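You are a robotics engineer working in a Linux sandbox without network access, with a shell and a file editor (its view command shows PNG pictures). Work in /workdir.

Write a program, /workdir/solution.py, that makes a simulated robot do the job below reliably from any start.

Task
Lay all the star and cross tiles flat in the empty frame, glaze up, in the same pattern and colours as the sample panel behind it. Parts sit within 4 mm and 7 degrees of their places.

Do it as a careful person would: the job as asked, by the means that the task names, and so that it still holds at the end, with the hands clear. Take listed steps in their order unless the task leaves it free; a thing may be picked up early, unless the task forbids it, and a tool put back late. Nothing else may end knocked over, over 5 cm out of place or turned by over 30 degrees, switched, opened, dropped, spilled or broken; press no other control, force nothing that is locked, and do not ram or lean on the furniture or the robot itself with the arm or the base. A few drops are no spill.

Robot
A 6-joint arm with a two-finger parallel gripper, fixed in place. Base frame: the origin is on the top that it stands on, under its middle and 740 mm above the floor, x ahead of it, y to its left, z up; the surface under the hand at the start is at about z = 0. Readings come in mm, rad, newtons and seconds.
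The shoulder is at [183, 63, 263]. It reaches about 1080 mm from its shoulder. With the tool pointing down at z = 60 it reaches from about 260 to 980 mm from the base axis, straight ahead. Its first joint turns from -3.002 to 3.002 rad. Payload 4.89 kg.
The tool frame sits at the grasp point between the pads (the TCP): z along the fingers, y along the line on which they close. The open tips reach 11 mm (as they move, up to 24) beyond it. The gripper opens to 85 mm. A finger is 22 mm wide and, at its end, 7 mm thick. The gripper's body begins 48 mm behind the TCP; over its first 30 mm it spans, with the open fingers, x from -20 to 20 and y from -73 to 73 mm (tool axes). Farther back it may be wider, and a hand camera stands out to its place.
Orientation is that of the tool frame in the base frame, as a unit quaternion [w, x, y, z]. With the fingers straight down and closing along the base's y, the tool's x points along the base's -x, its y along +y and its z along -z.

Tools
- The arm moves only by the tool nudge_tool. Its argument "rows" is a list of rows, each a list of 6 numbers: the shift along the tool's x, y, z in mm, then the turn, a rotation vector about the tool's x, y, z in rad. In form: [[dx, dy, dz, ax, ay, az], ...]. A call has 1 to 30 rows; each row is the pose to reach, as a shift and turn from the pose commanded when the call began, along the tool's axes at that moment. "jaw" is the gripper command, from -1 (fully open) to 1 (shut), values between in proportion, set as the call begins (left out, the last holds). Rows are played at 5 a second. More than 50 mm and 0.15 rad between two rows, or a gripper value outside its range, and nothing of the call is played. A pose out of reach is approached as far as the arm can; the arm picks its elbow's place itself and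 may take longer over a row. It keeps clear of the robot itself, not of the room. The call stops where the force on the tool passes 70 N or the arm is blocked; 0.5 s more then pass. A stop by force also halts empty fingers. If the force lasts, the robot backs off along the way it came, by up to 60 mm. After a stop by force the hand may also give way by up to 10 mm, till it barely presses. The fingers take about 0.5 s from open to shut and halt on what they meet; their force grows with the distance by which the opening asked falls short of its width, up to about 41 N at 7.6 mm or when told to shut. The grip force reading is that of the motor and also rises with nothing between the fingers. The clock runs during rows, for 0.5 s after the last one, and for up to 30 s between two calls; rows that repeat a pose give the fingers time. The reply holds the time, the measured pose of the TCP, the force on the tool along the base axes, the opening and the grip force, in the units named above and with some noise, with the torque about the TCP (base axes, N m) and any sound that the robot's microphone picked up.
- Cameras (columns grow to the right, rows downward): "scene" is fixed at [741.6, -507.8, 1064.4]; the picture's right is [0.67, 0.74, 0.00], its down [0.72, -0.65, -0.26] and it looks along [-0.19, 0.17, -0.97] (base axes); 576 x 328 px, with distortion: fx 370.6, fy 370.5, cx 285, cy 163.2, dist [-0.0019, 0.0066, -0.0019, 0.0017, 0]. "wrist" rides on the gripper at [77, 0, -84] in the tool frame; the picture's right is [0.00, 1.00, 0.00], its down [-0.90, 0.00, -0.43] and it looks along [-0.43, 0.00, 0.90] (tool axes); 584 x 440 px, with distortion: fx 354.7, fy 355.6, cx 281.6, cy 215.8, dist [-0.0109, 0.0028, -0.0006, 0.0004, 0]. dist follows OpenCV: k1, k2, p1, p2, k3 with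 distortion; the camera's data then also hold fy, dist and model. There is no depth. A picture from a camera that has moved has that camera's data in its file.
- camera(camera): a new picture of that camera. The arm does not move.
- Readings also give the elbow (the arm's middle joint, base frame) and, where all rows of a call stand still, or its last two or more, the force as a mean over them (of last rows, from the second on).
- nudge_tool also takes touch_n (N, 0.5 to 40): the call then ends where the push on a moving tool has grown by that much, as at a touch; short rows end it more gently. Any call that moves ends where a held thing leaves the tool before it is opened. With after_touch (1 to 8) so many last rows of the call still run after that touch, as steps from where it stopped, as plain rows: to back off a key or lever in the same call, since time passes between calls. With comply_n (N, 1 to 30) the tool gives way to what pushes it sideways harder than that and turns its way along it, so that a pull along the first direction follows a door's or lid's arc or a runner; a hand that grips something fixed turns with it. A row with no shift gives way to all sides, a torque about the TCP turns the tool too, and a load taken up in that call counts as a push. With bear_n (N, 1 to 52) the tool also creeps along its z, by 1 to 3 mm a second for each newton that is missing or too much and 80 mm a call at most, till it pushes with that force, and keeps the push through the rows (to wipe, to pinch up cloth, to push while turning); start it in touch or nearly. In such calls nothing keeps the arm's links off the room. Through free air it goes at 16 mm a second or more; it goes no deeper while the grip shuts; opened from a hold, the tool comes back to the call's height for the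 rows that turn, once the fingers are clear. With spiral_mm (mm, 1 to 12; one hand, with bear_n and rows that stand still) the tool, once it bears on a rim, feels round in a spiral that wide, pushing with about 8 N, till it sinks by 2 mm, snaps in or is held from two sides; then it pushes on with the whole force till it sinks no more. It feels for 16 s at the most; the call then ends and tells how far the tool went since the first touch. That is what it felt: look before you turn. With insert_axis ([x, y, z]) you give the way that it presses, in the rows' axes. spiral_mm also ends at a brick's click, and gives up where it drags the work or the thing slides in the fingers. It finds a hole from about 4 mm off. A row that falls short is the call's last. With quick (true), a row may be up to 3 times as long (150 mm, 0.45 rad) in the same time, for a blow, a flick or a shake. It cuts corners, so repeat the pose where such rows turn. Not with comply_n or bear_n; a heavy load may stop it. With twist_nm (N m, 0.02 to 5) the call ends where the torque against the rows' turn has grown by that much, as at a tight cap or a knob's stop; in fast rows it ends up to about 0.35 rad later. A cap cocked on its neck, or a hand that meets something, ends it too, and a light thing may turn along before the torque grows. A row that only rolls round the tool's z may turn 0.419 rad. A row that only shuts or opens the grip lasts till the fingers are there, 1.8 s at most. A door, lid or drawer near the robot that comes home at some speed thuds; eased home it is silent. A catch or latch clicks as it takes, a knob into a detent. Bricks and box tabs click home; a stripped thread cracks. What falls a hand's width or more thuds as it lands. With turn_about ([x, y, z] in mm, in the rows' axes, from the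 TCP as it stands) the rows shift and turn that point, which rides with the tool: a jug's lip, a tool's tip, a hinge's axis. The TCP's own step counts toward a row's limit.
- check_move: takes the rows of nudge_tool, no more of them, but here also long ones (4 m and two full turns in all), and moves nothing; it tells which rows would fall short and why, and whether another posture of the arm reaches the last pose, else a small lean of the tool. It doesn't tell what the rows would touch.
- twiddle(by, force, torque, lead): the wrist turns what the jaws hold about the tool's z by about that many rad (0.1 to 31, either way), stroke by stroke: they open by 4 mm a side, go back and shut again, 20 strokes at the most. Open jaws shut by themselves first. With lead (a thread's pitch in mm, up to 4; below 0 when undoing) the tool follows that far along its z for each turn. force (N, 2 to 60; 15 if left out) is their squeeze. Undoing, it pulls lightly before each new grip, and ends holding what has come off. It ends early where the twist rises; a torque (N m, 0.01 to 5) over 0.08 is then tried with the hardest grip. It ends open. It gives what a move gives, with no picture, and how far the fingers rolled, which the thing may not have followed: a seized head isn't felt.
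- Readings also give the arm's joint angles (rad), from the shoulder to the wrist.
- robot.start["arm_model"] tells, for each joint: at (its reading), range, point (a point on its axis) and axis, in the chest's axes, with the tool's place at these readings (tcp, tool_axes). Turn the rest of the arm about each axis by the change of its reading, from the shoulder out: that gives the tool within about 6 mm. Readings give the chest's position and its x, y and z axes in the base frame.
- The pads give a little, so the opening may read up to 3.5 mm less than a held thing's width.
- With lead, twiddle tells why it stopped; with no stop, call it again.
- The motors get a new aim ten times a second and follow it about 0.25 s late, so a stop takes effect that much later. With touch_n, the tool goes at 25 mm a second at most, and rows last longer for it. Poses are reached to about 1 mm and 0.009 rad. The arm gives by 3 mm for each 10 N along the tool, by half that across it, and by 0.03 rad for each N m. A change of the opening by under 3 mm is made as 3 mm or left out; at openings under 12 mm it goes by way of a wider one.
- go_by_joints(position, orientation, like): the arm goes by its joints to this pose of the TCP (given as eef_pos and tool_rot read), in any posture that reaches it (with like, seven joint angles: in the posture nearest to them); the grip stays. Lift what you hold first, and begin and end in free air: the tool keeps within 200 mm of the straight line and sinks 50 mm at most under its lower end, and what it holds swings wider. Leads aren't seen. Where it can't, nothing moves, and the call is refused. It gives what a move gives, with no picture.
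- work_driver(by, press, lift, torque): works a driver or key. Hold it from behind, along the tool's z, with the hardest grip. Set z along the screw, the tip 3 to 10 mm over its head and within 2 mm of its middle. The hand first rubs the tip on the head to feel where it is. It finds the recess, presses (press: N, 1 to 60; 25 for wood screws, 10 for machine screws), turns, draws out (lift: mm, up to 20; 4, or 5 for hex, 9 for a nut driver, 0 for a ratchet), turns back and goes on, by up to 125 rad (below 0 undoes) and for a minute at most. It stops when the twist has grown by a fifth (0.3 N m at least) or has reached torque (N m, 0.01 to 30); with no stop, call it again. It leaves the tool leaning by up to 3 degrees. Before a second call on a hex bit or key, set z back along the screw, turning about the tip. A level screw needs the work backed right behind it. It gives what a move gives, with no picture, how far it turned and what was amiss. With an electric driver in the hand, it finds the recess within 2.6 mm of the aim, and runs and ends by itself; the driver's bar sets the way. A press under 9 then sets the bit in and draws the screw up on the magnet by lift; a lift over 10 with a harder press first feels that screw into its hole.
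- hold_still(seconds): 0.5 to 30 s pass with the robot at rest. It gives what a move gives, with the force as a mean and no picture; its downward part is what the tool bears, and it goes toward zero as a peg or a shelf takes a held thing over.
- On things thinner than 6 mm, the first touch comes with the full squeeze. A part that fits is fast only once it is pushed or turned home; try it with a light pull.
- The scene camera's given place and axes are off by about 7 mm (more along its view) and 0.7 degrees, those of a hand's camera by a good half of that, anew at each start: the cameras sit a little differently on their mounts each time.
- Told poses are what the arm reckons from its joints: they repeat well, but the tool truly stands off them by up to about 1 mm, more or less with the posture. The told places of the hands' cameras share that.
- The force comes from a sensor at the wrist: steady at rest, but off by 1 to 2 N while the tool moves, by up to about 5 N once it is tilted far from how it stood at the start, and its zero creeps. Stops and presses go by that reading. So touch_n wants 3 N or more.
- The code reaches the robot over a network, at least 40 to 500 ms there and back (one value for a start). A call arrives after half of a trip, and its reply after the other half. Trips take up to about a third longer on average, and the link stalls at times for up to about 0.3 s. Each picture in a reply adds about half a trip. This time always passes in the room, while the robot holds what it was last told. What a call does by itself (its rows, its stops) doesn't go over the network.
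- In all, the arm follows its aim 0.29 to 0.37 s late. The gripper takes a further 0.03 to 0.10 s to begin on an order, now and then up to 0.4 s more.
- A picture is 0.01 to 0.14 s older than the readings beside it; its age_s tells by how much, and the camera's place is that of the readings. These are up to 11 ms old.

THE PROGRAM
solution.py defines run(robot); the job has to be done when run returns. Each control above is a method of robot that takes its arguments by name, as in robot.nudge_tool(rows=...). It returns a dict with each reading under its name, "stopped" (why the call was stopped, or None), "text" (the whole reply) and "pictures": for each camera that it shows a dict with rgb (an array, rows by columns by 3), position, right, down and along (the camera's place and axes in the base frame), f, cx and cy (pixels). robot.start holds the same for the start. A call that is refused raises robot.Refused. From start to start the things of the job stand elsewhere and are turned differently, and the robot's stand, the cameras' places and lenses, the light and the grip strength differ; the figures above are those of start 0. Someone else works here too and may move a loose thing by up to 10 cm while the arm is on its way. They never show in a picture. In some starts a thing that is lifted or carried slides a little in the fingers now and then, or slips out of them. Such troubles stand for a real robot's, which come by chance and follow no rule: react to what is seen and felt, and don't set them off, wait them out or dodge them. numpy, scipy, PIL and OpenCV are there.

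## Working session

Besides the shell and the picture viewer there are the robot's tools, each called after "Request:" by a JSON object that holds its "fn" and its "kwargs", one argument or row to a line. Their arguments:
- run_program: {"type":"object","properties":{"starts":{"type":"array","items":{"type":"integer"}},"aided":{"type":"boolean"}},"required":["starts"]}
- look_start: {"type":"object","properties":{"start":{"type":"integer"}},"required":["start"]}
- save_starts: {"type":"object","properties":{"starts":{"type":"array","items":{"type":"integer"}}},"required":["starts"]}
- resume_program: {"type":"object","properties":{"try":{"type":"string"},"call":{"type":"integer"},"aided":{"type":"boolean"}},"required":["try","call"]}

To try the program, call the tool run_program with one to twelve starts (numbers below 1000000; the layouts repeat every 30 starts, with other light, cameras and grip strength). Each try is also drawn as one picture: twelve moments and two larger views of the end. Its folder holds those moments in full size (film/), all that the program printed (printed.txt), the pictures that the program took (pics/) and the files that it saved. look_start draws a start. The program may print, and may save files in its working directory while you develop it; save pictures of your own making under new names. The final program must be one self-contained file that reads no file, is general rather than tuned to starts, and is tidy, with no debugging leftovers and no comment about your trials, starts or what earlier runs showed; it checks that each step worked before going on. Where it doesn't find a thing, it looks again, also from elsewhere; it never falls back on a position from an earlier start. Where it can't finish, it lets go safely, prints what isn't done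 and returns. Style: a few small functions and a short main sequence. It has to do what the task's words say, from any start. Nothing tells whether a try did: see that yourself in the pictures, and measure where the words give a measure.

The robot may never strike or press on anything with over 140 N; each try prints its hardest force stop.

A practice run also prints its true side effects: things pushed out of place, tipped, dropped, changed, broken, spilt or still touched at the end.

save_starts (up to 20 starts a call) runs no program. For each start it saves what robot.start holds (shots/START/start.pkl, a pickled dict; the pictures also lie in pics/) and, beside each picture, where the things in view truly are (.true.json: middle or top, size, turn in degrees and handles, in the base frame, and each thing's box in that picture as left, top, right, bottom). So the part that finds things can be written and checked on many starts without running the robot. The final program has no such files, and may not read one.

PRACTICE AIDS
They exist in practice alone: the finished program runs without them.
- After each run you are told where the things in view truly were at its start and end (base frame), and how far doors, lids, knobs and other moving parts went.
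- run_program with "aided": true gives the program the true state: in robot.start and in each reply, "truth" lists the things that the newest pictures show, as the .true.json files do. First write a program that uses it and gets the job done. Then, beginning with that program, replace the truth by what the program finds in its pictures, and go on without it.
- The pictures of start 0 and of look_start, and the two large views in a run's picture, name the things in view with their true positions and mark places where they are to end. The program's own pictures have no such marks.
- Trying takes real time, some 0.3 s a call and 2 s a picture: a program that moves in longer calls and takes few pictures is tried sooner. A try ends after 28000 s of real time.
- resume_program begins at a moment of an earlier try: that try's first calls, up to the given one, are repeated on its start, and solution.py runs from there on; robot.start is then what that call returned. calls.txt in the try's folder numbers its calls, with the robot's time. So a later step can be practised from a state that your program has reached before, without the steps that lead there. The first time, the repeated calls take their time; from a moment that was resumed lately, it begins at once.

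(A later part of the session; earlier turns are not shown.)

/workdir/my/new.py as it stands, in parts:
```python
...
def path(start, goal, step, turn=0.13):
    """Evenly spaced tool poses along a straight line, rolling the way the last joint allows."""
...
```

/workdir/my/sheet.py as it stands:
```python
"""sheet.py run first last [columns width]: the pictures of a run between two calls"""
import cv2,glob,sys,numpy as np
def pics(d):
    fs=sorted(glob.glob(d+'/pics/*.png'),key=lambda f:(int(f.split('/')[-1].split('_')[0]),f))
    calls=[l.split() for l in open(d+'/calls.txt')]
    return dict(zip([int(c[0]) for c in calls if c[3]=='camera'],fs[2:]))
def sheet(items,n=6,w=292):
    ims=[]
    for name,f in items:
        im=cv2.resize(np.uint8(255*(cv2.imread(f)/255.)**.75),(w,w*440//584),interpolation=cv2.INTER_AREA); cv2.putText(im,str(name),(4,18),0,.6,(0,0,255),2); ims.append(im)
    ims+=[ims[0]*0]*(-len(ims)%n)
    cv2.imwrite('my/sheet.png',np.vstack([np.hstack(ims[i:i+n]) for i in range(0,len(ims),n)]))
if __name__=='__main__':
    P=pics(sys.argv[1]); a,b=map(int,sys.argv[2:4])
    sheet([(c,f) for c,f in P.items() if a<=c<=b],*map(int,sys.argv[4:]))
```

Request:
{"fn": "run_program", "kwargs": {
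  "starts": [1,2,5,13,20,27]
}}

```text
start 1: the program ran to its end; ended at 1198 s after 593 calls; force stops 0; side effects: none; picture: runs/043_start1/film.png
truly, at the start (base frame, mm): tile frame middle [567.0, -183.0, 13.0], turned -44.0 degrees; corner tile middle [595.0, -9.0, 7.0], turned -56.0 degrees; corner tile middle [651.0, -52.0, 7.0], turned -40.0 degrees; corner tile middle [725.0, -72.0, 7.0], turned -23.0 degrees; corner tile middle [793.0, -134.0, 7.0], turned -58.0 degrees; edge tile middle [745.0, -302.0, 7.0], turned -42.0 degrees; edge tile middle [786.0, -253.0, 7.0], turned -34.0 degrees; edge tile middle [852.0, -212.0, 7.0], turned -42.0 degrees; edge tile middle [761.0, -440.0, 7.0], turned -32.0 degrees; edge tile middle [860.0, -417.0, 7.0], turned -46.0 degrees; edge tile middle [902.0, -349.0, 7.0], turned -141.0 degrees; white star tile middle [369.0, 67.0, 7.0], turned -42.0 degrees; yellow star tile middle [361.0, -231.0, 7.0], turned -75.0 degrees; blue star tile middle [548.0, 92.0, 7.0], turned -16.0 degrees; blue star tile middle [247.0, -77.0, 7.0], turned -68.0 degrees; yellow star tile middle [425.0, 191.0, 7.0], turned -17.0 degrees
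truly, at the end (base frame, mm): tile frame middle [567.0, -183.0, 13.0], turned -44.0 degrees; corner tile middle [597.0, -295.0, 23.0], turned 46.0 degrees; corner tile middle [538.0, -69.0, 23.0], turned -135.0 degrees; corner tile middle [452.0, -155.0, 23.0], turned -44.0 degrees; corner tile middle [681.0, -209.0, 23.0], turned 136.0 degrees; edge tile middle [495.0, -113.0, 23.0], turned -134.0 degrees; edge tile middle [580.0, -112.0, 23.0], turned 136.0 degrees; edge tile middle [495.0, -196.0, 23.0], turned -45.0 degrees; edge tile middle [554.0, -255.0, 23.0], turned -46.0 degrees; edge tile middle [638.0, -252.0, 23.0], turned 45.0 degrees; edge tile middle [637.0, -168.0, 23.0], turned 136.0 degrees; white star tile middle [482.0, -155.0, 23.0], turned -45.0 degrees; yellow star tile middle [595.0, -153.0, 23.0], turned -44.0 degrees; blue star tile middle [596.0, -266.0, 23.0], turned -44.0 degrees; blue star tile middle [537.0, -98.0, 23.0], turned -134.0 degrees; yellow star tile middle [539.0, -212.0, 23.0], turned -44.0 degrees
All tiles lie in the frame as in the sample.

start 2: the program ran to its end; ended at 1417 s after 648 calls; force stops 0; side effects: none; picture: runs/043_start2/film.png
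truly, at the start (base frame, mm): tile frame middle [278.0, -537.0, 13.0], turned -94.0 degrees; corner tile middle [433.0, -427.0, 7.0], turned -64.0 degrees; corner tile middle [470.0, -502.0, 7.0], turned -103.0 degrees; corner tile middle [428.0, -581.0, 7.0], turned -78.0 degrees; corner tile middle [427.0, -654.0, 7.0], turned -88.0 degrees; edge tile middle [313.0, -739.0, 7.0], turned -83.0 degrees; edge tile middle [377.0, -740.0, 7.0], turned -100.0 degrees; edge tile middle [500.0, -744.0, 7.0], turned -107.0 degrees; edge tile middle [266.0, -901.0, 7.0], turned -74.0 degrees; edge tile middle [374.0, -872.0, 7.0], turned -115.0 degrees; edge tile middle [511.0, -864.0, 7.0], turned -68.0 degrees; white star tile middle [302.0, -191.0, 7.0], turned -84.0 degrees; yellow star tile middle [200.0, -318.0, 7.0], turned -106.0 degrees; blue star tile middle [458.0, -345.0, 7.0], turned -86.0 degrees; blue star tile middle [190.0, -161.0, 7.0], turned -103.0 degrees; yellow star tile middle [448.0, -178.0, 7.0], turned -68.0 degrees
truly, at the end (base frame, mm): tile frame middle [278.0, -537.0, 13.0], turned -94.0 degrees; corner tile middle [211.0, -633.0, 23.0], turned -3.0 degrees; corner tile middle [329.0, -641.0, 23.0], turned 85.0 degrees; corner tile middle [226.0, -433.0, 23.0], turned -95.0 degrees; corner tile middle [345.0, -441.0, 23.0], turned 176.0 degrees; edge tile middle [221.0, -492.0, 23.0], turned -95.0 degrees; edge tile middle [285.0, -436.0, 23.0], turned 176.0 degrees; edge tile middle [216.0, -573.0, 23.0], turned -94.0 degrees; edge tile middle [335.0, -581.0, 23.0], turned 86.0 degrees; edge tile middle [340.0, -500.0, 23.0], turned 86.0 degrees; edge tile middle [271.0, -637.0, 23.0], turned -4.0 degrees; white star tile middle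 [245.0, -455.0, 23.0], turned -95.0 degrees; yellow star tile middle [318.0, -539.0, 23.0], turned -94.0 degrees; blue star tile middle [233.0, -614.0, 23.0], turned -139.0 degrees; blue star tile middle [323.0, -460.0, 23.0], turned 85.0 degrees; yellow star tile middle [238.0, -534.0, 23.0], turned -95.0 degrees
All tiles lie in the frame as in the sample.

start 5: the program ran to its end; ended at 707 s after 404 calls; force stops 0; side effects: none; picture: runs/043_start5/film.png
truly, at the start (base frame, mm): tile frame middle [184.0, 566.0, 13.0], turned 45.0 degrees; corner tile middle [-8.0, 606.0, 7.0], turned 54.0 degrees; corner tile middle [55.0, 655.0, 7.0], turned 71.0 degrees; corner tile middle [96.0, 703.0, 7.0], turned 63.0 degrees; corner tile middle [149.0, 757.0, 7.0], turned 140.0 degrees; edge tile middle [403.0, 718.0, 7.0], turned 85.0 degrees; edge tile middle [273.0, 798.0, 7.0], turned 28.0 degrees; edge tile middle [208.0, 848.0, 7.0], turned 29.0 degrees; edge tile middle [456.0, 806.0, 7.0], turned 77.0 degrees; edge tile middle [398.0, 883.0, 7.0], turned 51.0 degrees; edge tile middle [326.0, 938.0, 7.0], turned 74.0 degrees; white star tile middle [-77.0, 367.0, 7.0], turned 42.0 degrees; yellow star tile middle [64.0, 362.0, 7.0], turned 45.0 degrees; blue star tile middle [-81.0, 525.0, 7.0], turned 56.0 degrees; blue star tile middle [-19.0, 244.0, 7.0], turned 27.0 degrees; yellow star tile middle [-201.0, 450.0, 7.0], turned 68.0 degrees
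truly, at the end (base frame, mm): tile frame middle [184.0, 566.0, 13.0], turned 45.0 degrees; corner tile middle [212.0, 679.0, 23.0], turned -137.0 degrees; corner tile middle [298.0, 594.0, 23.0], turned 135.0 degrees; corner tile middle [155.0, 453.0, 23.0], turned 44.0 degrees; corner tile middle [70.0, 538.0, 23.0], turned -45.0 degrees; edge tile middle [113.0, 580.0, 23.0], turned -135.0 degrees; edge tile middle [113.0, 496.0, 23.0], turned -45.0 degrees; edge tile middle [197.0, 496.0, 23.0], turned 45.0 degrees; edge tile middle [170.0, 636.0, 23.0], turned -136.0 degrees; edge tile middle [254.0, 553.0, 23.0], turned 45.0 degrees; edge tile middle [254.0, 637.0, 23.0], turned 135.0 degrees; white star tile middle [155.0, 483.0, 23.0], turned 0.0 degrees; yellow star tile middle [154.0, 594.0, 23.0], turned 46.0 degrees; blue star tile middle [267.0, 596.0, 23.0], turned 45.0 degrees; blue star tile middle [99.0, 538.0, 23.0], turned 0.0 degrees; yellow star tile middle [212.0, 538.0, 23.0], turned 0.0 degrees
All tiles lie in the frame as in the sample.

start 13: the program ran to its end; ended at 995 s after 493 calls; force stops 0; side effects: none; picture: runs/043_start13/film.png
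truly, at the start (base frame, mm): tile frame middle [193.0, 563.0, 13.0], turned 47.0 degrees; corner tile middle [-7.0, 654.0, 7.0], turned 36.0 degrees; corner tile middle [70.0, 640.0, 7.0], turned -66.0 degrees; corner tile middle [95.0, 706.0, 7.0], turned 32.0 degrees; corner tile middle [122.0, 768.0, 7.0], turned 69.0 degrees; edge tile middle [329.0, 724.0, 7.0], turned 46.0 degrees; edge tile middle [266.0, 783.0, 7.0], turned 24.0 degrees; edge tile middle [203.0, 864.0, 7.0], turned 69.0 degrees; edge tile middle [447.0, 814.0, 7.0], turned 62.0 degrees; edge tile middle [402.0, 872.0, 7.0], turned 54.0 degrees; edge tile middle [314.0, 943.0, 7.0], turned 42.0 degrees; white star tile middle [-75.0, 356.0, 7.0], turned 58.0 degrees; yellow star tile middle [95.0, 349.0, 7.0], turned 19.0 degrees; blue star tile middle [-97.0, 554.0, 7.0], turned 86.0 degrees; blue star tile middle [85.0, 205.0, 7.0], turned 50.0 degrees; yellow star tile middle [-177.0, 449.0, 7.0], turned 42.0 degrees
truly, at the end (base frame, mm): tile frame middle [193.0, 563.0, 13.0], turned 47.0 degrees; corner tile middle [218.0, 677.0, 23.0], turned -133.0 degrees; corner tile middle [306.0, 597.0, 23.0], turned 136.0 degrees; corner tile middle [168.0, 449.0, 23.0], turned 46.0 degrees; corner tile middle [213.0, 755.0, 18.0], turned 106.0 degrees; edge tile middle [125.0, 491.0, 23.0], turned -43.0 degrees; edge tile middle [209.0, 494.0, 23.0], turned 47.0 degrees; edge tile middle [264.0, 552.0, 23.0], turned 46.0 degrees; edge tile middle [122.0, 575.0, 23.0], turned -133.0 degrees; edge tile middle [178.0, 633.0, 23.0], turned -133.0 degrees; edge tile middle [261.0, 636.0, 23.0], turned 137.0 degrees; white star tile middle [168.0, 479.0, 23.0], turned 47.0 degrees; yellow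 star tile middle [163.0, 590.0, 23.0], turned 47.0 degrees; blue star tile middle [276.0, 595.0, 23.0], turned 47.0 degrees; blue star tile middle [109.0, 533.0, 23.0], turned 47.0 degrees; yellow star tile middle [222.0, 537.0, 23.0], turned 2.0 degrees
Not done: these tiles aren't in their places: corner

start 20: the program ran to its end; ended at 1765 s after 666 calls; force stops 0; side effects: none; picture: runs/043_start20/film.png
truly, at the start (base frame, mm): tile frame middle [290.0, -535.0, 13.0], turned -87.0 degrees; corner tile middle [432.0, -418.0, 7.0], turned -85.0 degrees; corner tile middle [461.0, -498.0, 7.0], turned -77.0 degrees; corner tile middle [444.0, -567.0, 7.0], turned 26.0 degrees; corner tile middle [451.0, -642.0, 7.0], turned -78.0 degrees; edge tile middle [288.0, -754.0, 7.0], turned -94.0 degrees; edge tile middle [373.0, -761.0, 7.0], turned -102.0 degrees; edge tile middle [455.0, -742.0, 7.0], turned -75.0 degrees; edge tile middle [295.0, -903.0, 7.0], turned -96.0 degrees; edge tile middle [378.0, -860.0, 7.0], turned -115.0 degrees; edge tile middle [471.0, -837.0, 7.0], turned -87.0 degrees; white star tile middle [309.0, -179.0, 7.0], turned -83.0 degrees; yellow star tile middle [166.0, -313.0, 7.0], turned -91.0 degrees; blue star tile middle [420.0, -315.0, 7.0], turned -73.0 degrees; blue star tile middle [178.0, -209.0, 7.0], turned -95.0 degrees; yellow star tile middle [505.0, -203.0, 7.0], turned -76.0 degrees
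truly, at the end (base frame, mm): tile frame middle [291.0, -535.0, 13.0], turned -87.0 degrees; corner tile middle [356.0, -632.0, 23.0], turned 93.0 degrees; corner tile middle [236.0, -640.0, 23.0], turned 3.0 degrees; corner tile middle [224.0, -438.0, 23.0], turned -87.0 degrees; corner tile middle [345.0, -431.0, 23.0], turned -177.0 degrees; edge tile middle [233.0, -579.0, 23.0], turned -86.0 degrees; edge tile middle [284.0, -435.0, 23.0], turned -177.0 degrees; edge tile middle [229.0, -499.0, 23.0], turned -87.0 degrees; edge tile middle [354.0, -571.0, 23.0], turned 93.0 degrees; edge tile middle [377.0, -801.0, 19.0], turned -177.0 degrees; edge tile middle [347.0, -492.0, 23.0], turned 93.0 degrees; white star tile middle [245.0, -458.0, 23.0], turned -87.0 degrees; yellow star tile middle [331.0, -531.0, 23.0], turned -87.0 degrees; blue star tile middle [257.0, -617.0, 23.0], turned -87.0 degrees; blue star tile middle [325.0, -453.0, 23.0], turned -132.0 degrees; yellow star tile middle [250.0, -538.0, 23.0], turned -131.0 degrees
Not done: these tiles aren't in their places: edge

start 27: the program ran to its end; ended at 876 s after 448 calls; force stops 0; side effects: none; picture: runs/043_start27/film.png
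truly, at the start (base frame, mm): tile frame middle [541.0, 238.0, 13.0], turned 1.0 degrees; corner tile middle [437.0, 446.0, 7.0], turned 1.0 degrees; corner tile middle [507.0, 395.0, 7.0], turned -10.0 degrees; corner tile middle [495.0, 468.0, 7.0], turned -14.0 degrees; corner tile middle [621.0, 428.0, 7.0], turned 25.0 degrees; edge tile middle [758.0, 305.0, 7.0], turned 3.0 degrees; edge tile middle [723.0, 377.0, 7.0], turned -2.0 degrees; edge tile middle [722.0, 483.0, 7.0], turned 28.0 degrees; edge tile middle [892.0, 286.0, 7.0], turned -26.0 degrees; edge tile middle [817.0, 377.0, 7.0], turned -4.0 degrees; edge tile middle [879.0, 478.0, 7.0], turned -20.0 degrees; yellow star tile middle [323.0, 95.0, 7.0], turned -21.0 degrees; blue star tile middle [310.0, 462.0, 7.0], turned 23.0 degrees; blue star tile middle [183.0, 136.0, 7.0], turned -37.0 degrees; yellow star tile middle [173.0, 444.0, 7.0], turned 99.0 degrees; white star tile middle [319.0, 273.0, 7.0], turned 7.0 degrees
truly, at the end (base frame, mm): tile frame middle [541.0, 238.0, 13.0], turned 1.0 degrees; corner tile middle [642.0, 179.0, 23.0], turned 91.0 degrees; corner tile middle [440.0, 298.0, 23.0], turned -88.0 degrees; corner tile middle [641.0, 301.0, 23.0], turned -179.0 degrees; corner tile middle [441.0, 178.0, 23.0], turned -2.0 degrees; edge tile middle [503.0, 177.0, 23.0], turned 0.0 degrees; edge tile middle [441.0, 237.0, 23.0], turned -89.0 degrees; edge tile middle [582.0, 178.0, 23.0], turned 1.0 degrees; edge tile middle [640.0, 240.0, 23.0], turned 91.0 degrees; edge tile middle [500.0, 299.0, 23.0], turned -179.0 degrees; edge tile middle [581.0, 299.0, 23.0], turned -179.0 degrees; white star tile middle [462.0, 198.0, 23.0], turned -44.0 degrees; yellow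 star tile middle [541.0, 277.0, 23.0], turned -134.0 degrees; blue star tile middle [622.0, 199.0, 23.0], turned 1.0 degrees; blue star tile middle [460.0, 276.0, 23.0], turned -44.0 degrees; yellow star tile middle [542.0, 199.0, 23.0], turned 46.0 degrees
All tiles lie in the frame as in the sample.
```

```bash
cd /workdir; cp my/solution_final_v11.py solution.py; for s in 13 20; do echo "== $s"; grep -v "  held \[\| ok \|calib\|sample" runs/043_start$s/log.txt | grep -v "grasp cost.*direct True" | cut -c1-210; done
```

```text
== 13
[20 41s] survey 18 {}
[36 67s] corner@[ 89.4 679.7  14. ] y32.0 s0.0 -> 0 OPEN 0:3.0/1.0
[40 73s] inspect 0 0:2.8/0.9
[72 130s] corner@[ 44.8 649.6  14. ] y-65.5 s0.0 -> 1 OPEN 1:2.5/1.5
[76 137s] inspect 1 0:1.4/0.4 1:2.5/1.5
[100 179s] DROP 3 corner@[219.2 730.1  58.4] y95.4 s55.5
[112 215s] LOOK_FOR [218.6 736.1 129.2] {'corner': 1} -> {'corner': 1} ['edge@[222.3 857.   14. ] y69.5 s0.0', 'edge@[343.9 709.9  14. ] y46.4 s0.0', 'edge@[274.4 764.7  14. ] y24.0 s0.0']
[112 215s] corner@[133.7 743.   14. ] y69.3 s0.0 -> 3 OPEN 
[116 228s] inspect 2 0:1.4/0.0 1:1.9/0.5
[154 317s] LOOK_FOR [145.7 512.1  14. ] {'corner': 1} -> {'corner': 1} []
[162 340s] LOOK_FOR [241.8 614.   14. ] {'corner': 1} -> {} ['edge@[343.9 709.9  14. ] y46.4 s0.0', 'corner@@[216.3 748.8  21.2] low7.2 tip90 down-90 n16']
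[162 340s] survey 18 {}
[166 351s] FALLEN corner@@[216.3 748.8  21.2] low7.2 tip90 down-90 n16 -> None
[176 403s] LOOK_FOR [223.  750.7  21.2] {'corner': 1} -> {'corner': 1} ['edge@[222.3 857.   14. ] y69.5 s0.0', 'edge@[344.  710.1  14. ] y46.2 s0.0', 'edge@[274.5 764.7  14. ] y24.0 s0.0']
[211 486s] LOOK_FOR [145.8 512.3  14. ] {'corner': 1} -> {} ['corner@[168.2 429.8  38.7] y45.4 s5.9']
[211 486s] survey 18 {}
[213 495s] CLOSE corner@[168.2 429.8  38.7] y45.4 s5.9 -> corner@[168.8 421.9  30. ] y46.1 s0.0
[213 495s]   WAY OUT [0. 0. 0.]
[213 495s]   grasp FAILED [181.3 448.7 109.1]
[213 495s]   NEIGHBOUR of corner@[168.8 421.9  30. ] y46.1 s0.0 corner@[169.6 422.1  30. ] y46.3 s0.0
[213 495s] corner@[168.2 429.8  38.7] y45.4 s5.9 -> 3 OPEN 
[215 497s]   WAY OUT [0. 0. 0.]
[215 497s]   grasp FAILED [204.1 466.1 150.2]
[215 497s]   NEIGHBOUR of corner@[169.7 422.3  30. ] y46.6 s0.0 corner@[169.7 422.3  30. ] y46.6 s0.0
[215 497s] corner@[168.8 421.9  30. ] y46.1 s0.0 -> 3 OPEN 
[326 697s]   grasp cost 20.9 w 37.6 got 37.8 tilt 10 direct False [400.  868.6  27.5]
[329 707s]   set aside edge@[403.8 777.5  15.2] y46.6 s0.1
[329 707s] edge@[418.5 860.1  14. ] y54.0 s0.0 -> 7 OPEN 1:2.2/0.7 4:2.4/0.3
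[352 748s]   grasp cost 21.8 w 37.6 got 37.8 tilt 26 direct False [307.  934.6  28.1]
[355 757s]   set aside edge@[296.8 838.4  15.1] y46.7 s0.2
[355 757s] edge@[328.5 927.7  14. ] y42.1 s0.0 -> 6 OPEN 1:2.2/0.7 4:2.4/0.3
[393 822s] STOP stopped in row 5: the held thing left the tool; the commanded pose is now the measured one [132.2, 478.9, 61.4] [0.2, -1.3, -0.6] 63.4
[394 823s]   LAY FAILED 16 63.4
[398 834s] LOOK_FOR [132.6 478.9  61.3] {'yellow': 1} -> {} ['corner@[169.9 422.5  30. ] y46.9 s0.0', 'yellow@[104.1 382.8  14. ] y24.1 s0.0']
[398 834s] yellow@[ 95.5 348.8  14. ] y19.1 s0.0 -> 16 OPEN 4:2.4/0.3
[402 842s] inspect 12 0:1.3/0.2 1:2.0/0.4 2:0.8/0.1 4:1.8/0.3 5:0.9/0.3 6:1.3/0.2 7:0.7/0.7 8:0.6/0.0 9:0.9/0.3 10:1.5/0.1 11:1.1/0.1 17:1.1/0.4
[454 928s]   grasp cost 18.1 w 77.2 got 77.1 tilt 30 direct False [ 84.  212.9  20.1]
[457 937s]   set aside blue@[ 66.6 312.5  15. ] y16.7 s0.3
[457 937s] blue@[ 85.2 205.8  14. ] y5.1 s0.0 -> 15 OPEN 
[487 985s]   WAY OUT [0. 0. 0.]
[487 985s]   grasp FAILED [166.  486.5 150. ]
[487 985s]   NEIGHBOUR of corner@[169.7 422.4  30. ] y46.5 s0.0 yellow@[222.3 537.3  30. ] y-43.4 s0.0
[487 985s] corner@[169.7 422.1  30. ] y46.5 s0.0 -> 3 OPEN 
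[489 988s]   WAY OUT [0. 0. 0.]
[489 988s]   grasp FAILED [166.  486.4 149.9]
[489 988s]   NEIGHBOUR of corner@[169.7 422.4  30. ] y46.5 s0.0 yellow@[222.3 537.2  30. ] y-43.4 s0.0
[489 988s] corner@[169.7 422.4  30. ] y46.5 s0.0 -> 3 OPEN 
[493 995s] inspect 17 0:1.1/0.1 1:1.8/0.5 2:0.8/0.1 4:2.0/0.5 5:1.3/0.5 6:1.4/0.3 7:0.8/0.7 8:0.5/0.3 9:0.8/0.4 10:1.0/0.2 11:1.2/0.2 12:1.3/0.2 13:1.3/0.0 14:1.8/0.0 15:0.1/0.0 16:1.3/0.1 17:1.2/0.4
[493 995s] real 1061 cpu 183
== 20
[22 48s] survey 18 {}
[61 120s] DROP 3 corner@[ 217.2 -548.5   90.5] y13.8 s29.8
[65 125s] LOOK_FOR [ 245.3 -535.8  133.5] {'corner': 1} -> {} ['corner@@[ 253.9 -544.5   23.3] low8.9 tip91 down-89 n-148']
[65 125s] corner@[ 427.5 -627.6   14. ] y-77.5 s0.0 -> 3 OPEN 
[69 134s] inspect 2 0:0.3/0.0 1:0.5/0.3
[73 139s] FALLEN corner@@[ 254.  -544.6   23.3] low8.9 tip91 down-89 n-148 -> corner@@[ 253.5 -544.1   30.4] low16.0 tip91 down-89 n-147
[73 139s]   CAN TOPPLE True
[81 179s] LOOK_FOR [ 264.1 -526.9  122.7] {'corner': 1} -> {} ['corner@[ 251.5 -528.3   30. ] y-53.9 s0.0']
[95 205s] corner@[ 251.5 -528.3   30. ] y-53.9 s0.0 -> 3 OPEN 3:2.2/2.3
[99 211s] inspect 2 0:0.4/0.0 1:0.8/0.1 3:2.2/2.3
[136 284s] DROP 9 edge@[ 310.5 -412.8   82.8] y175.5 s32.3
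[140 289s] LOOK_FOR [ 308.1 -442.2  122.1] {'edge': 1} -> {} ['edge@@[ 311.3 -368.6   15.2] low5.0 tip171 down-100 n109']
[140 289s] edge@[ 267.  -752.5   14. ] y-93.6 s0.0 -> 9 OPEN 
[144 299s] inspect 4 0:0.4/0.0 1:0.7/0.2 2:0.7/0.4 3:0.5/0.4
[148 306s] FALLEN edge@@[ 311.3 -368.6   15.2] low5.0 tip171 down-100 n109 -> edge@@[ 311.7 -365.6    7. ] low-0.0 tip180 down-0 n9
[153 343s]   grasp cost 20.5 w 21.4 got 21.3 tilt 26 direct False [ 308.2 -346.5   28.9]
[155 354s] STOP stopped in row 19: the force on the tool changed by as much as was asked; the commanded pose now lies on the r [434.5, -455.2, 36.5] [-1.4, -5.1, 1.4] 21.3
[157 357s]   set aside edge@@[ 444.5 -435.8   17. ] low2.4 tip90 down-90 n64
[162 364s] FALLEN edge@@[ 444.5 -435.8   17. ] low2.4 tip90 down-90 n64 -> edge@@[ 444.5 -435.6   14.6] low-0.0 tip90 down-90 n64
[162 364s]   CAN TOPPLE True
[170 406s] LOOK_FOR [ 439.4 -447.8  108.1] {'edge': 1} -> {} ['blue@[ 419.9 -315.6   14. ] y17.1 s0.0', 'edge@[ 441.2 -441.7   14. ] y153.5 s0.0']
[233 522s]   grasp cost 16.2 w 21.4 got 21.3 tilt 10 direct False [ 380.4 -860.8   28.1]
[236 532s]   set aside edge@[ 330.5 -765.8   14.6] y-117.0 s0.4
[236 532s] edge@[ 360.4 -851.6   14. ] y-114.9 s0.0 -> 8 OPEN 
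[243 545s] DROP 8 edge@[ 367.7 -572.1   65.1] y-164.4 s54.1
[247 552s] LOOK_FOR [ 368.6 -574.9  134.1] {'edge': 1} -> {} ['edge@@[ 357.3 -577.8   41.9] low15.2 tip90 down-70 n106']
[247 552s] edge@[ 330.5 -765.8   14.6] y-117.0 s0.4 -> 8 OPEN 7:12.0/115.7!
[251 562s] inspect 8 0:0.4/0.1 1:0.8/0.1 2:0.7/0.4 3:0.8/0.2 4:0.7/0.1 5:0.4/0.3 7:12.0/115.7! 9:0.4/0.1 10:0.9/0.1
[255 567s] FALLEN edge@@[ 357.1 -577.4   41.9] low15.2 tip90 down-70 n106 -> edge@@[ 359.7 -577.1   37.9] low16.3 tip92 down-79 n107
[255 567s]   CAN TOPPLE False
[260 604s]   grasp cost 0.0 w 14.0 got 14.0 tilt 2 direct False [ 361.7 -575.7   75.3]
[263 614s]   set aside edge@@[ 372.8 -740.    22.9] low1.5 tip90 down-79 n93
[268 620s] FALLEN edge@@[ 372.8 -740.    22.9] low1.5 tip90 down-79 n93 -> edge@@[ 364.8 -739.7   36.8] low0.0 tip90 down-45 n93
[268 620s]   CAN TOPPLE True
[276 662s] LOOK_FOR [ 375.8 -752.7  123.3] {'edge': 1} -> {} ['edge@[ 450.7 -838.3   14. ] y-86.7 s0.0', 'edge@@[ 379.  -740.8   30.9] low10.9 tip93 down122 n88']
[280 672s] FALLEN edge@@[ 379.  -740.8   30.9] low10.9 tip93 down122 n88 -> edge@@[ 374.7 -737.8   14.5] low0.0 tip90 down-90 n93
[280 672s]   CAN TOPPLE True
[285 706s]   grasp cost 0.0 w 14.0 got 14.0 tilt 0 direct False [ 375.  -737.7   51.6]
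[288 716s]   set aside edge@@[ 346.1 -802.    16. ] low1.4 tip90 down-90 n93
[293 721s] FALLEN edge@@[ 346.1 -802.    16. ] low1.4 tip90 down-90 n93 -> edge@@[ 336.4 -803.    36.8] low0.0 tip90 down-45 n93
[293 721s]   CAN TOPPLE True
[301 767s] LOOK_FOR [ 347.4 -815.9  123.3] {'edge': 1} -> {} ['edge@[ 274.2 -901.5   14. ] y-96.0 s0.0', 'edge@[ 450.7 -838.3   14. ] y-86.7 s0.0', 'edge@@[ 356.4 -803.8   54.8] low17.4 tip86 down-136 n93']
[305 775s] FALLEN edge@@[ 356.4 -803.8   54.8] low17.4 tip86 down-136 n93 -> edge@@[ 359.7 -801.    37.5] low0.0 tip86 down-136 n93
[305 775s]   CAN TOPPLE True
[311 812s]   grasp FAILED [ 349.6 -803.8  118.4]
[313 814s] LOOK_FOR [ 349.6 -803.8  118.4] {'edge': 1} -> {} ['edge@[ 274.2 -901.5   14. ] y-96.0 s0.0', 'edge@[ 450.7 -838.3   14. ] y-86.7 s0.0', 'edge@@[ 356.5 -802.1   55. ] low17.9 tip89 down-136 n93']
[317 823s] FALLEN edge@@[ 356.5 -802.1   55. ] low17.9 tip89 down-136 n93 -> edge@@[ 340.  -803.1   36.8] low0.0 tip90 down-45 n93
[317 823s]   CAN TOPPLE True
[325 863s] LOOK_FOR [ 351.8 -816.5  123.7] {'edge': 1} -> {} ['edge@[ 274.2 -901.5   14. ] y-96.0 s0.0', 'edge@[ 450.7 -838.3   14. ] y-86.7 s0.0', 'edge@@[ 357.8 -804.2   51.5] low13.9 tip88 down-137 n93']
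[332 883s]   grasp cost 19.1 w 21.4 got 21.7 tilt 26 direct False [ 470.5 -836.7   29.3]
[336 895s]   set aside edge@[ 448.6 -765.8   15.5] y-86.4 s0.4
[336 895s] edge@[ 450.7 -838.3   14. ] y-86.7 s0.0 -> 8 OPEN 
[373 965s]   grasp cost 20.5 w 37.6 got 37.4 tilt 10 direct False [ 294.4 -899.5   27.2]
[377 978s]   set aside edge@[ 186.  -864.3   14.7] y-116.0 s0.3
[377 978s] edge@[ 274.2 -901.5   14. ] y-96.0 s0.0 -> 7 OPEN 
[384 993s] DROP 7 edge@[ 210.7 -687.    68. ] y-41.1 s45.1
[388 999s] LOOK_FOR [ 215.2 -681.4  135.4] {'edge': 1} -> {} ['edge@@[ 226.4 -711.2   20.1] low4.2 tip90 down-88 n-111']
[388 999s] edge@[ 186.  -864.3   14.7] y-116.0 s0.3 -> 7 OPEN 
[392 1014s] inspect 10 0:0.4/0.1 1:1.0/0.3 2:0.7/0.3 3:0.4/0.2 4:0.8/0.1 5:0.5/0.2 8:1.3/0.1 9:0.4/0.1 10:0.9/0.2 11:0.4/0.3
[396 1020s] FALLEN edge@@[ 226.4 -711.2   20.1] low4.2 tip90 down-88 n-111 -> edge@@[ 225.6 -711.8   14.5] low0.0 tip90 down-90 n-111
[396 1020s]   CAN TOPPLE False
[401 1061s]   grasp cost 0.0 w 14.0 got 14.0 tilt 0 direct False [ 225.8 -712.1   52.7]
[405 1073s]   set aside edge@@[ 164.5 -783.2   15.1] low0.6 tip90 down-90 n-116
[410 1080s] FALLEN edge@@[ 164.5 -783.2   15.1] low0.6 tip90 down-90 n-116 -> edge@@[ 164.6 -783.3   14.5] low-0.0 tip90 down-90 n-117
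[410 1080s]   CAN TOPPLE True
[418 1121s] LOOK_FOR [ 170.7 -770.9  108.1] {'edge': 1} -> {} ['edge@[ 167.9 -775.3   14. ] y-26.3 s0.0']
[455 1195s]   grasp cost 18.5 w 77.2 got 77.3 tilt 18 direct False [ 168.7 -317.3   18.9]
[458 1205s]   set aside yellow@[ 254.1 -297.9   14.9] y3.5 s0.1
[458 1205s] yellow@[ 165.1 -313.6   14. ] y-0.9 s0.0 -> 16 OPEN 
[493 1265s]   grasp cost 21.1 w 77.2 got 77.3 tilt 18 direct False [ 182.1 -209.9   18.7]
[495 1272s] STOP stopped in row 17: the force on the tool changed by as much as was asked; the commanded pose now lies on the r [259.8, -298.1, 35.1] [-0.2, 0.4, 0.2] 77.3
[497 1276s]   set aside blue@[ 255.3 -297.1   30.3] y33.2 s0.2
[497 1276s] blue@[ 177.3 -209.1   14. ] y40.2 s0.0 -> 15 OPEN 
[504 1290s] DROP 15 blue@[ 393.7 -652.9   78.9] y18.5 s34.7
[508 1295s] LOOK_FOR [ 398.1 -654.9  126. ] {'blue': 1} -> {} ['blue@[ 418.  -651.4   28.3] y26.1 s28.1']
[508 1295s] blue@[ 255.3 -297.1   30.3] y33.2 s0.2 -> 15 OPEN 
[512 1305s] inspect 14 0:0.6/0.0 1:1.9/3.3! 2:0.4/0.3 3:0.4/0.2 4:0.7/0.2 5:0.4/0.2 7:0.7/0.1 8:1.2/0.1 9:0.5/0.1 10:1.0/0.2 11:0.6/0.1 14:1.3/0.1 16:1.2/0.1 17:1.4/0.2
[516 1312s] CLOSE blue@[ 418.  -651.4   28.3] y26.1 s28.1 -> blue@[ 418.5 -650.9   29. ] y26.0 s27.9
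[566 1395s] FALLEN edge@@[ 357.8 -804.2   51.5] low13.9 tip88 down-137 n93 -> edge@@[ 345.8 -801.4   14.5] low0.0 tip90 down-90 n93
[566 1395s]   CAN TOPPLE True
[572 1431s]   grasp cost 0.0 w 14.0 got 14.0 tilt 0 direct False [ 345.6 -802.    52.1]
[575 1441s]   set aside edge@@[ 403.3 -738.9   15.8] low1.3 tip90 down-90 n94
[580 1446s] FALLEN edge@@[ 403.3 -738.9   15.8] low1.3 tip90 down-90 n94 -> edge@@[ 394.3 -740.5   36.8] low0.0 tip90 down-45 n93
[580 1446s]   CAN TOPPLE True
[588 1485s] LOOK_FOR [ 405.3 -753.   123.4] {'edge': 1} -> {} ['edge@@[ 407.6 -741.8   22.8] low1.9 tip96 down119 n89']
[592 1494s] FALLEN edge@@[ 407.6 -741.8   22.8] low1.9 tip96 down119 n89 -> edge@@[ 403.8 -738.8   14.5] low0.0 tip90 down-90 n94
[592 1494s]   CAN TOPPLE True
[597 1525s]   grasp cost 0.0 w 14.0 got 14.0 tilt 0 direct False [ 403.5 -738.9   51.4]
[600 1535s]   set aside edge@@[ 377.3 -800.8   14.8] low0.3 tip90 down-90 n94
[605 1540s] FALLEN edge@@[ 377.3 -800.8   14.8] low0.3 tip90 down-90 n94 -> edge@@[ 367.9 -802.2   36.8] low0.0 tip90 down-45 n93
[605 1540s]   CAN TOPPLE True
[613 1580s] LOOK_FOR [ 379.1 -815.3  123.2] {'edge': 1} -> {} ['edge@@[ 388.1 -803.9   54.3] low17.1 tip89 down-136 n93']
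[617 1588s] FALLEN edge@@[ 388.1 -803.9   54.3] low17.1 tip89 down-136 n93 -> edge@@[ 391.4 -801.1   36.8] low0.0 tip90 down-135 n93
[617 1588s]   CAN TOPPLE True
[623 1619s]   grasp FAILED [ 381.4 -802.   117. ]
[625 1621s] LOOK_FOR [ 381.4 -802.   117. ] {'edge': 1} -> {} ['edge@@[ 388.6 -801.4   56.6] low19.6 tip90 down-136 n93']
[629 1628s] FALLEN edge@@[ 388.6 -801.4   56.6] low19.6 tip90 down-136 n93 -> edge@@[ 371.2 -801.9   36.8] low0.0 tip90 down-45 n93
[629 1628s]   CAN TOPPLE True
[637 1664s] LOOK_FOR [ 382.4 -815.1  123.7] {'edge': 1} -> {} ['edge@@[ 388.3 -804.    54.8] low17.3 tip89 down-137 n93']
[641 1672s] FALLEN edge@@[ 388.3 -804.    54.8] low17.3 tip89 down-137 n93 -> edge@@[ 390.7 -801.1   37.5] low0.0 tip89 down-137 n93
[641 1672s]   CAN TOPPLE True
[647 1704s]   grasp FAILED [ 380.6 -802.2  119.4]
[649 1705s] LOOK_FOR [ 380.6 -802.2  119.4] {'edge': 1} -> {} ['edge@@[ 368.2 -801.6   55.6] low19.0 tip87 down-47 n94']
[653 1713s] FALLEN edge@@[ 368.2 -801.6   55.6] low19.0 tip87 down-47 n94 -> edge@@[ 366.8 -802.2   36.8] low0.0 tip90 down-45 n93
[653 1713s]   CAN TOPPLE True
[662 1755s] LOOK_FOR [ 373.9 -815.9  122.6] {'edge': 1} -> {} ['edge@@[ 381.4 -802.7   30. ] low10.3 tip91 down122 n90']
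[666 1765s] inspect 17 0:0.2/0.2 1:1.9/3.3! 2:0.8/0.3 3:0.6/0.3 4:0.9/0.1 5:0.4/0.2 7:0.5/0.1 8:1.2/0.0 9:1.0/0.2 10:1.3/0.1 11:0.5/0.1 12:0.6/0.1 13:1.3/0.1 14:1.2/0.1 15:1.1/0.2 16:1.2/0.1 17:1.3/0.3
[666 1765s] real 1975 cpu 559
```

```bash
cd /workdir && python3 - <<'E'
import sys; sys.path.insert(0,'my')
from sheet import *
P=pics('runs/043_start20'); Q=pics('runs/043_start13')
print([c for c in P if 262<c<320],[c for c in Q if 100<c<180])
sheet([(f'20:{c}',P[c]) for c in (266,268,278,280,291,293)]+[(f'13:{c}',Q[c]) for c in (104,106,108,162,164,166)],4,430)
E
```

```text
[266, 268, 276, 278, 280, 291, 293, 301, 303, 305, 313, 315, 317] [104, 106, 108, 110, 112, 114, 116, 118, 120, 122, 124, 126, 128, 130, 132, 134, 136, 138, 141, 142, 144, 146, 148, 150, 152, 154, 156, 158, 160, 162, 164, 166, 168, 170, 172, 174, 176, 178]
```

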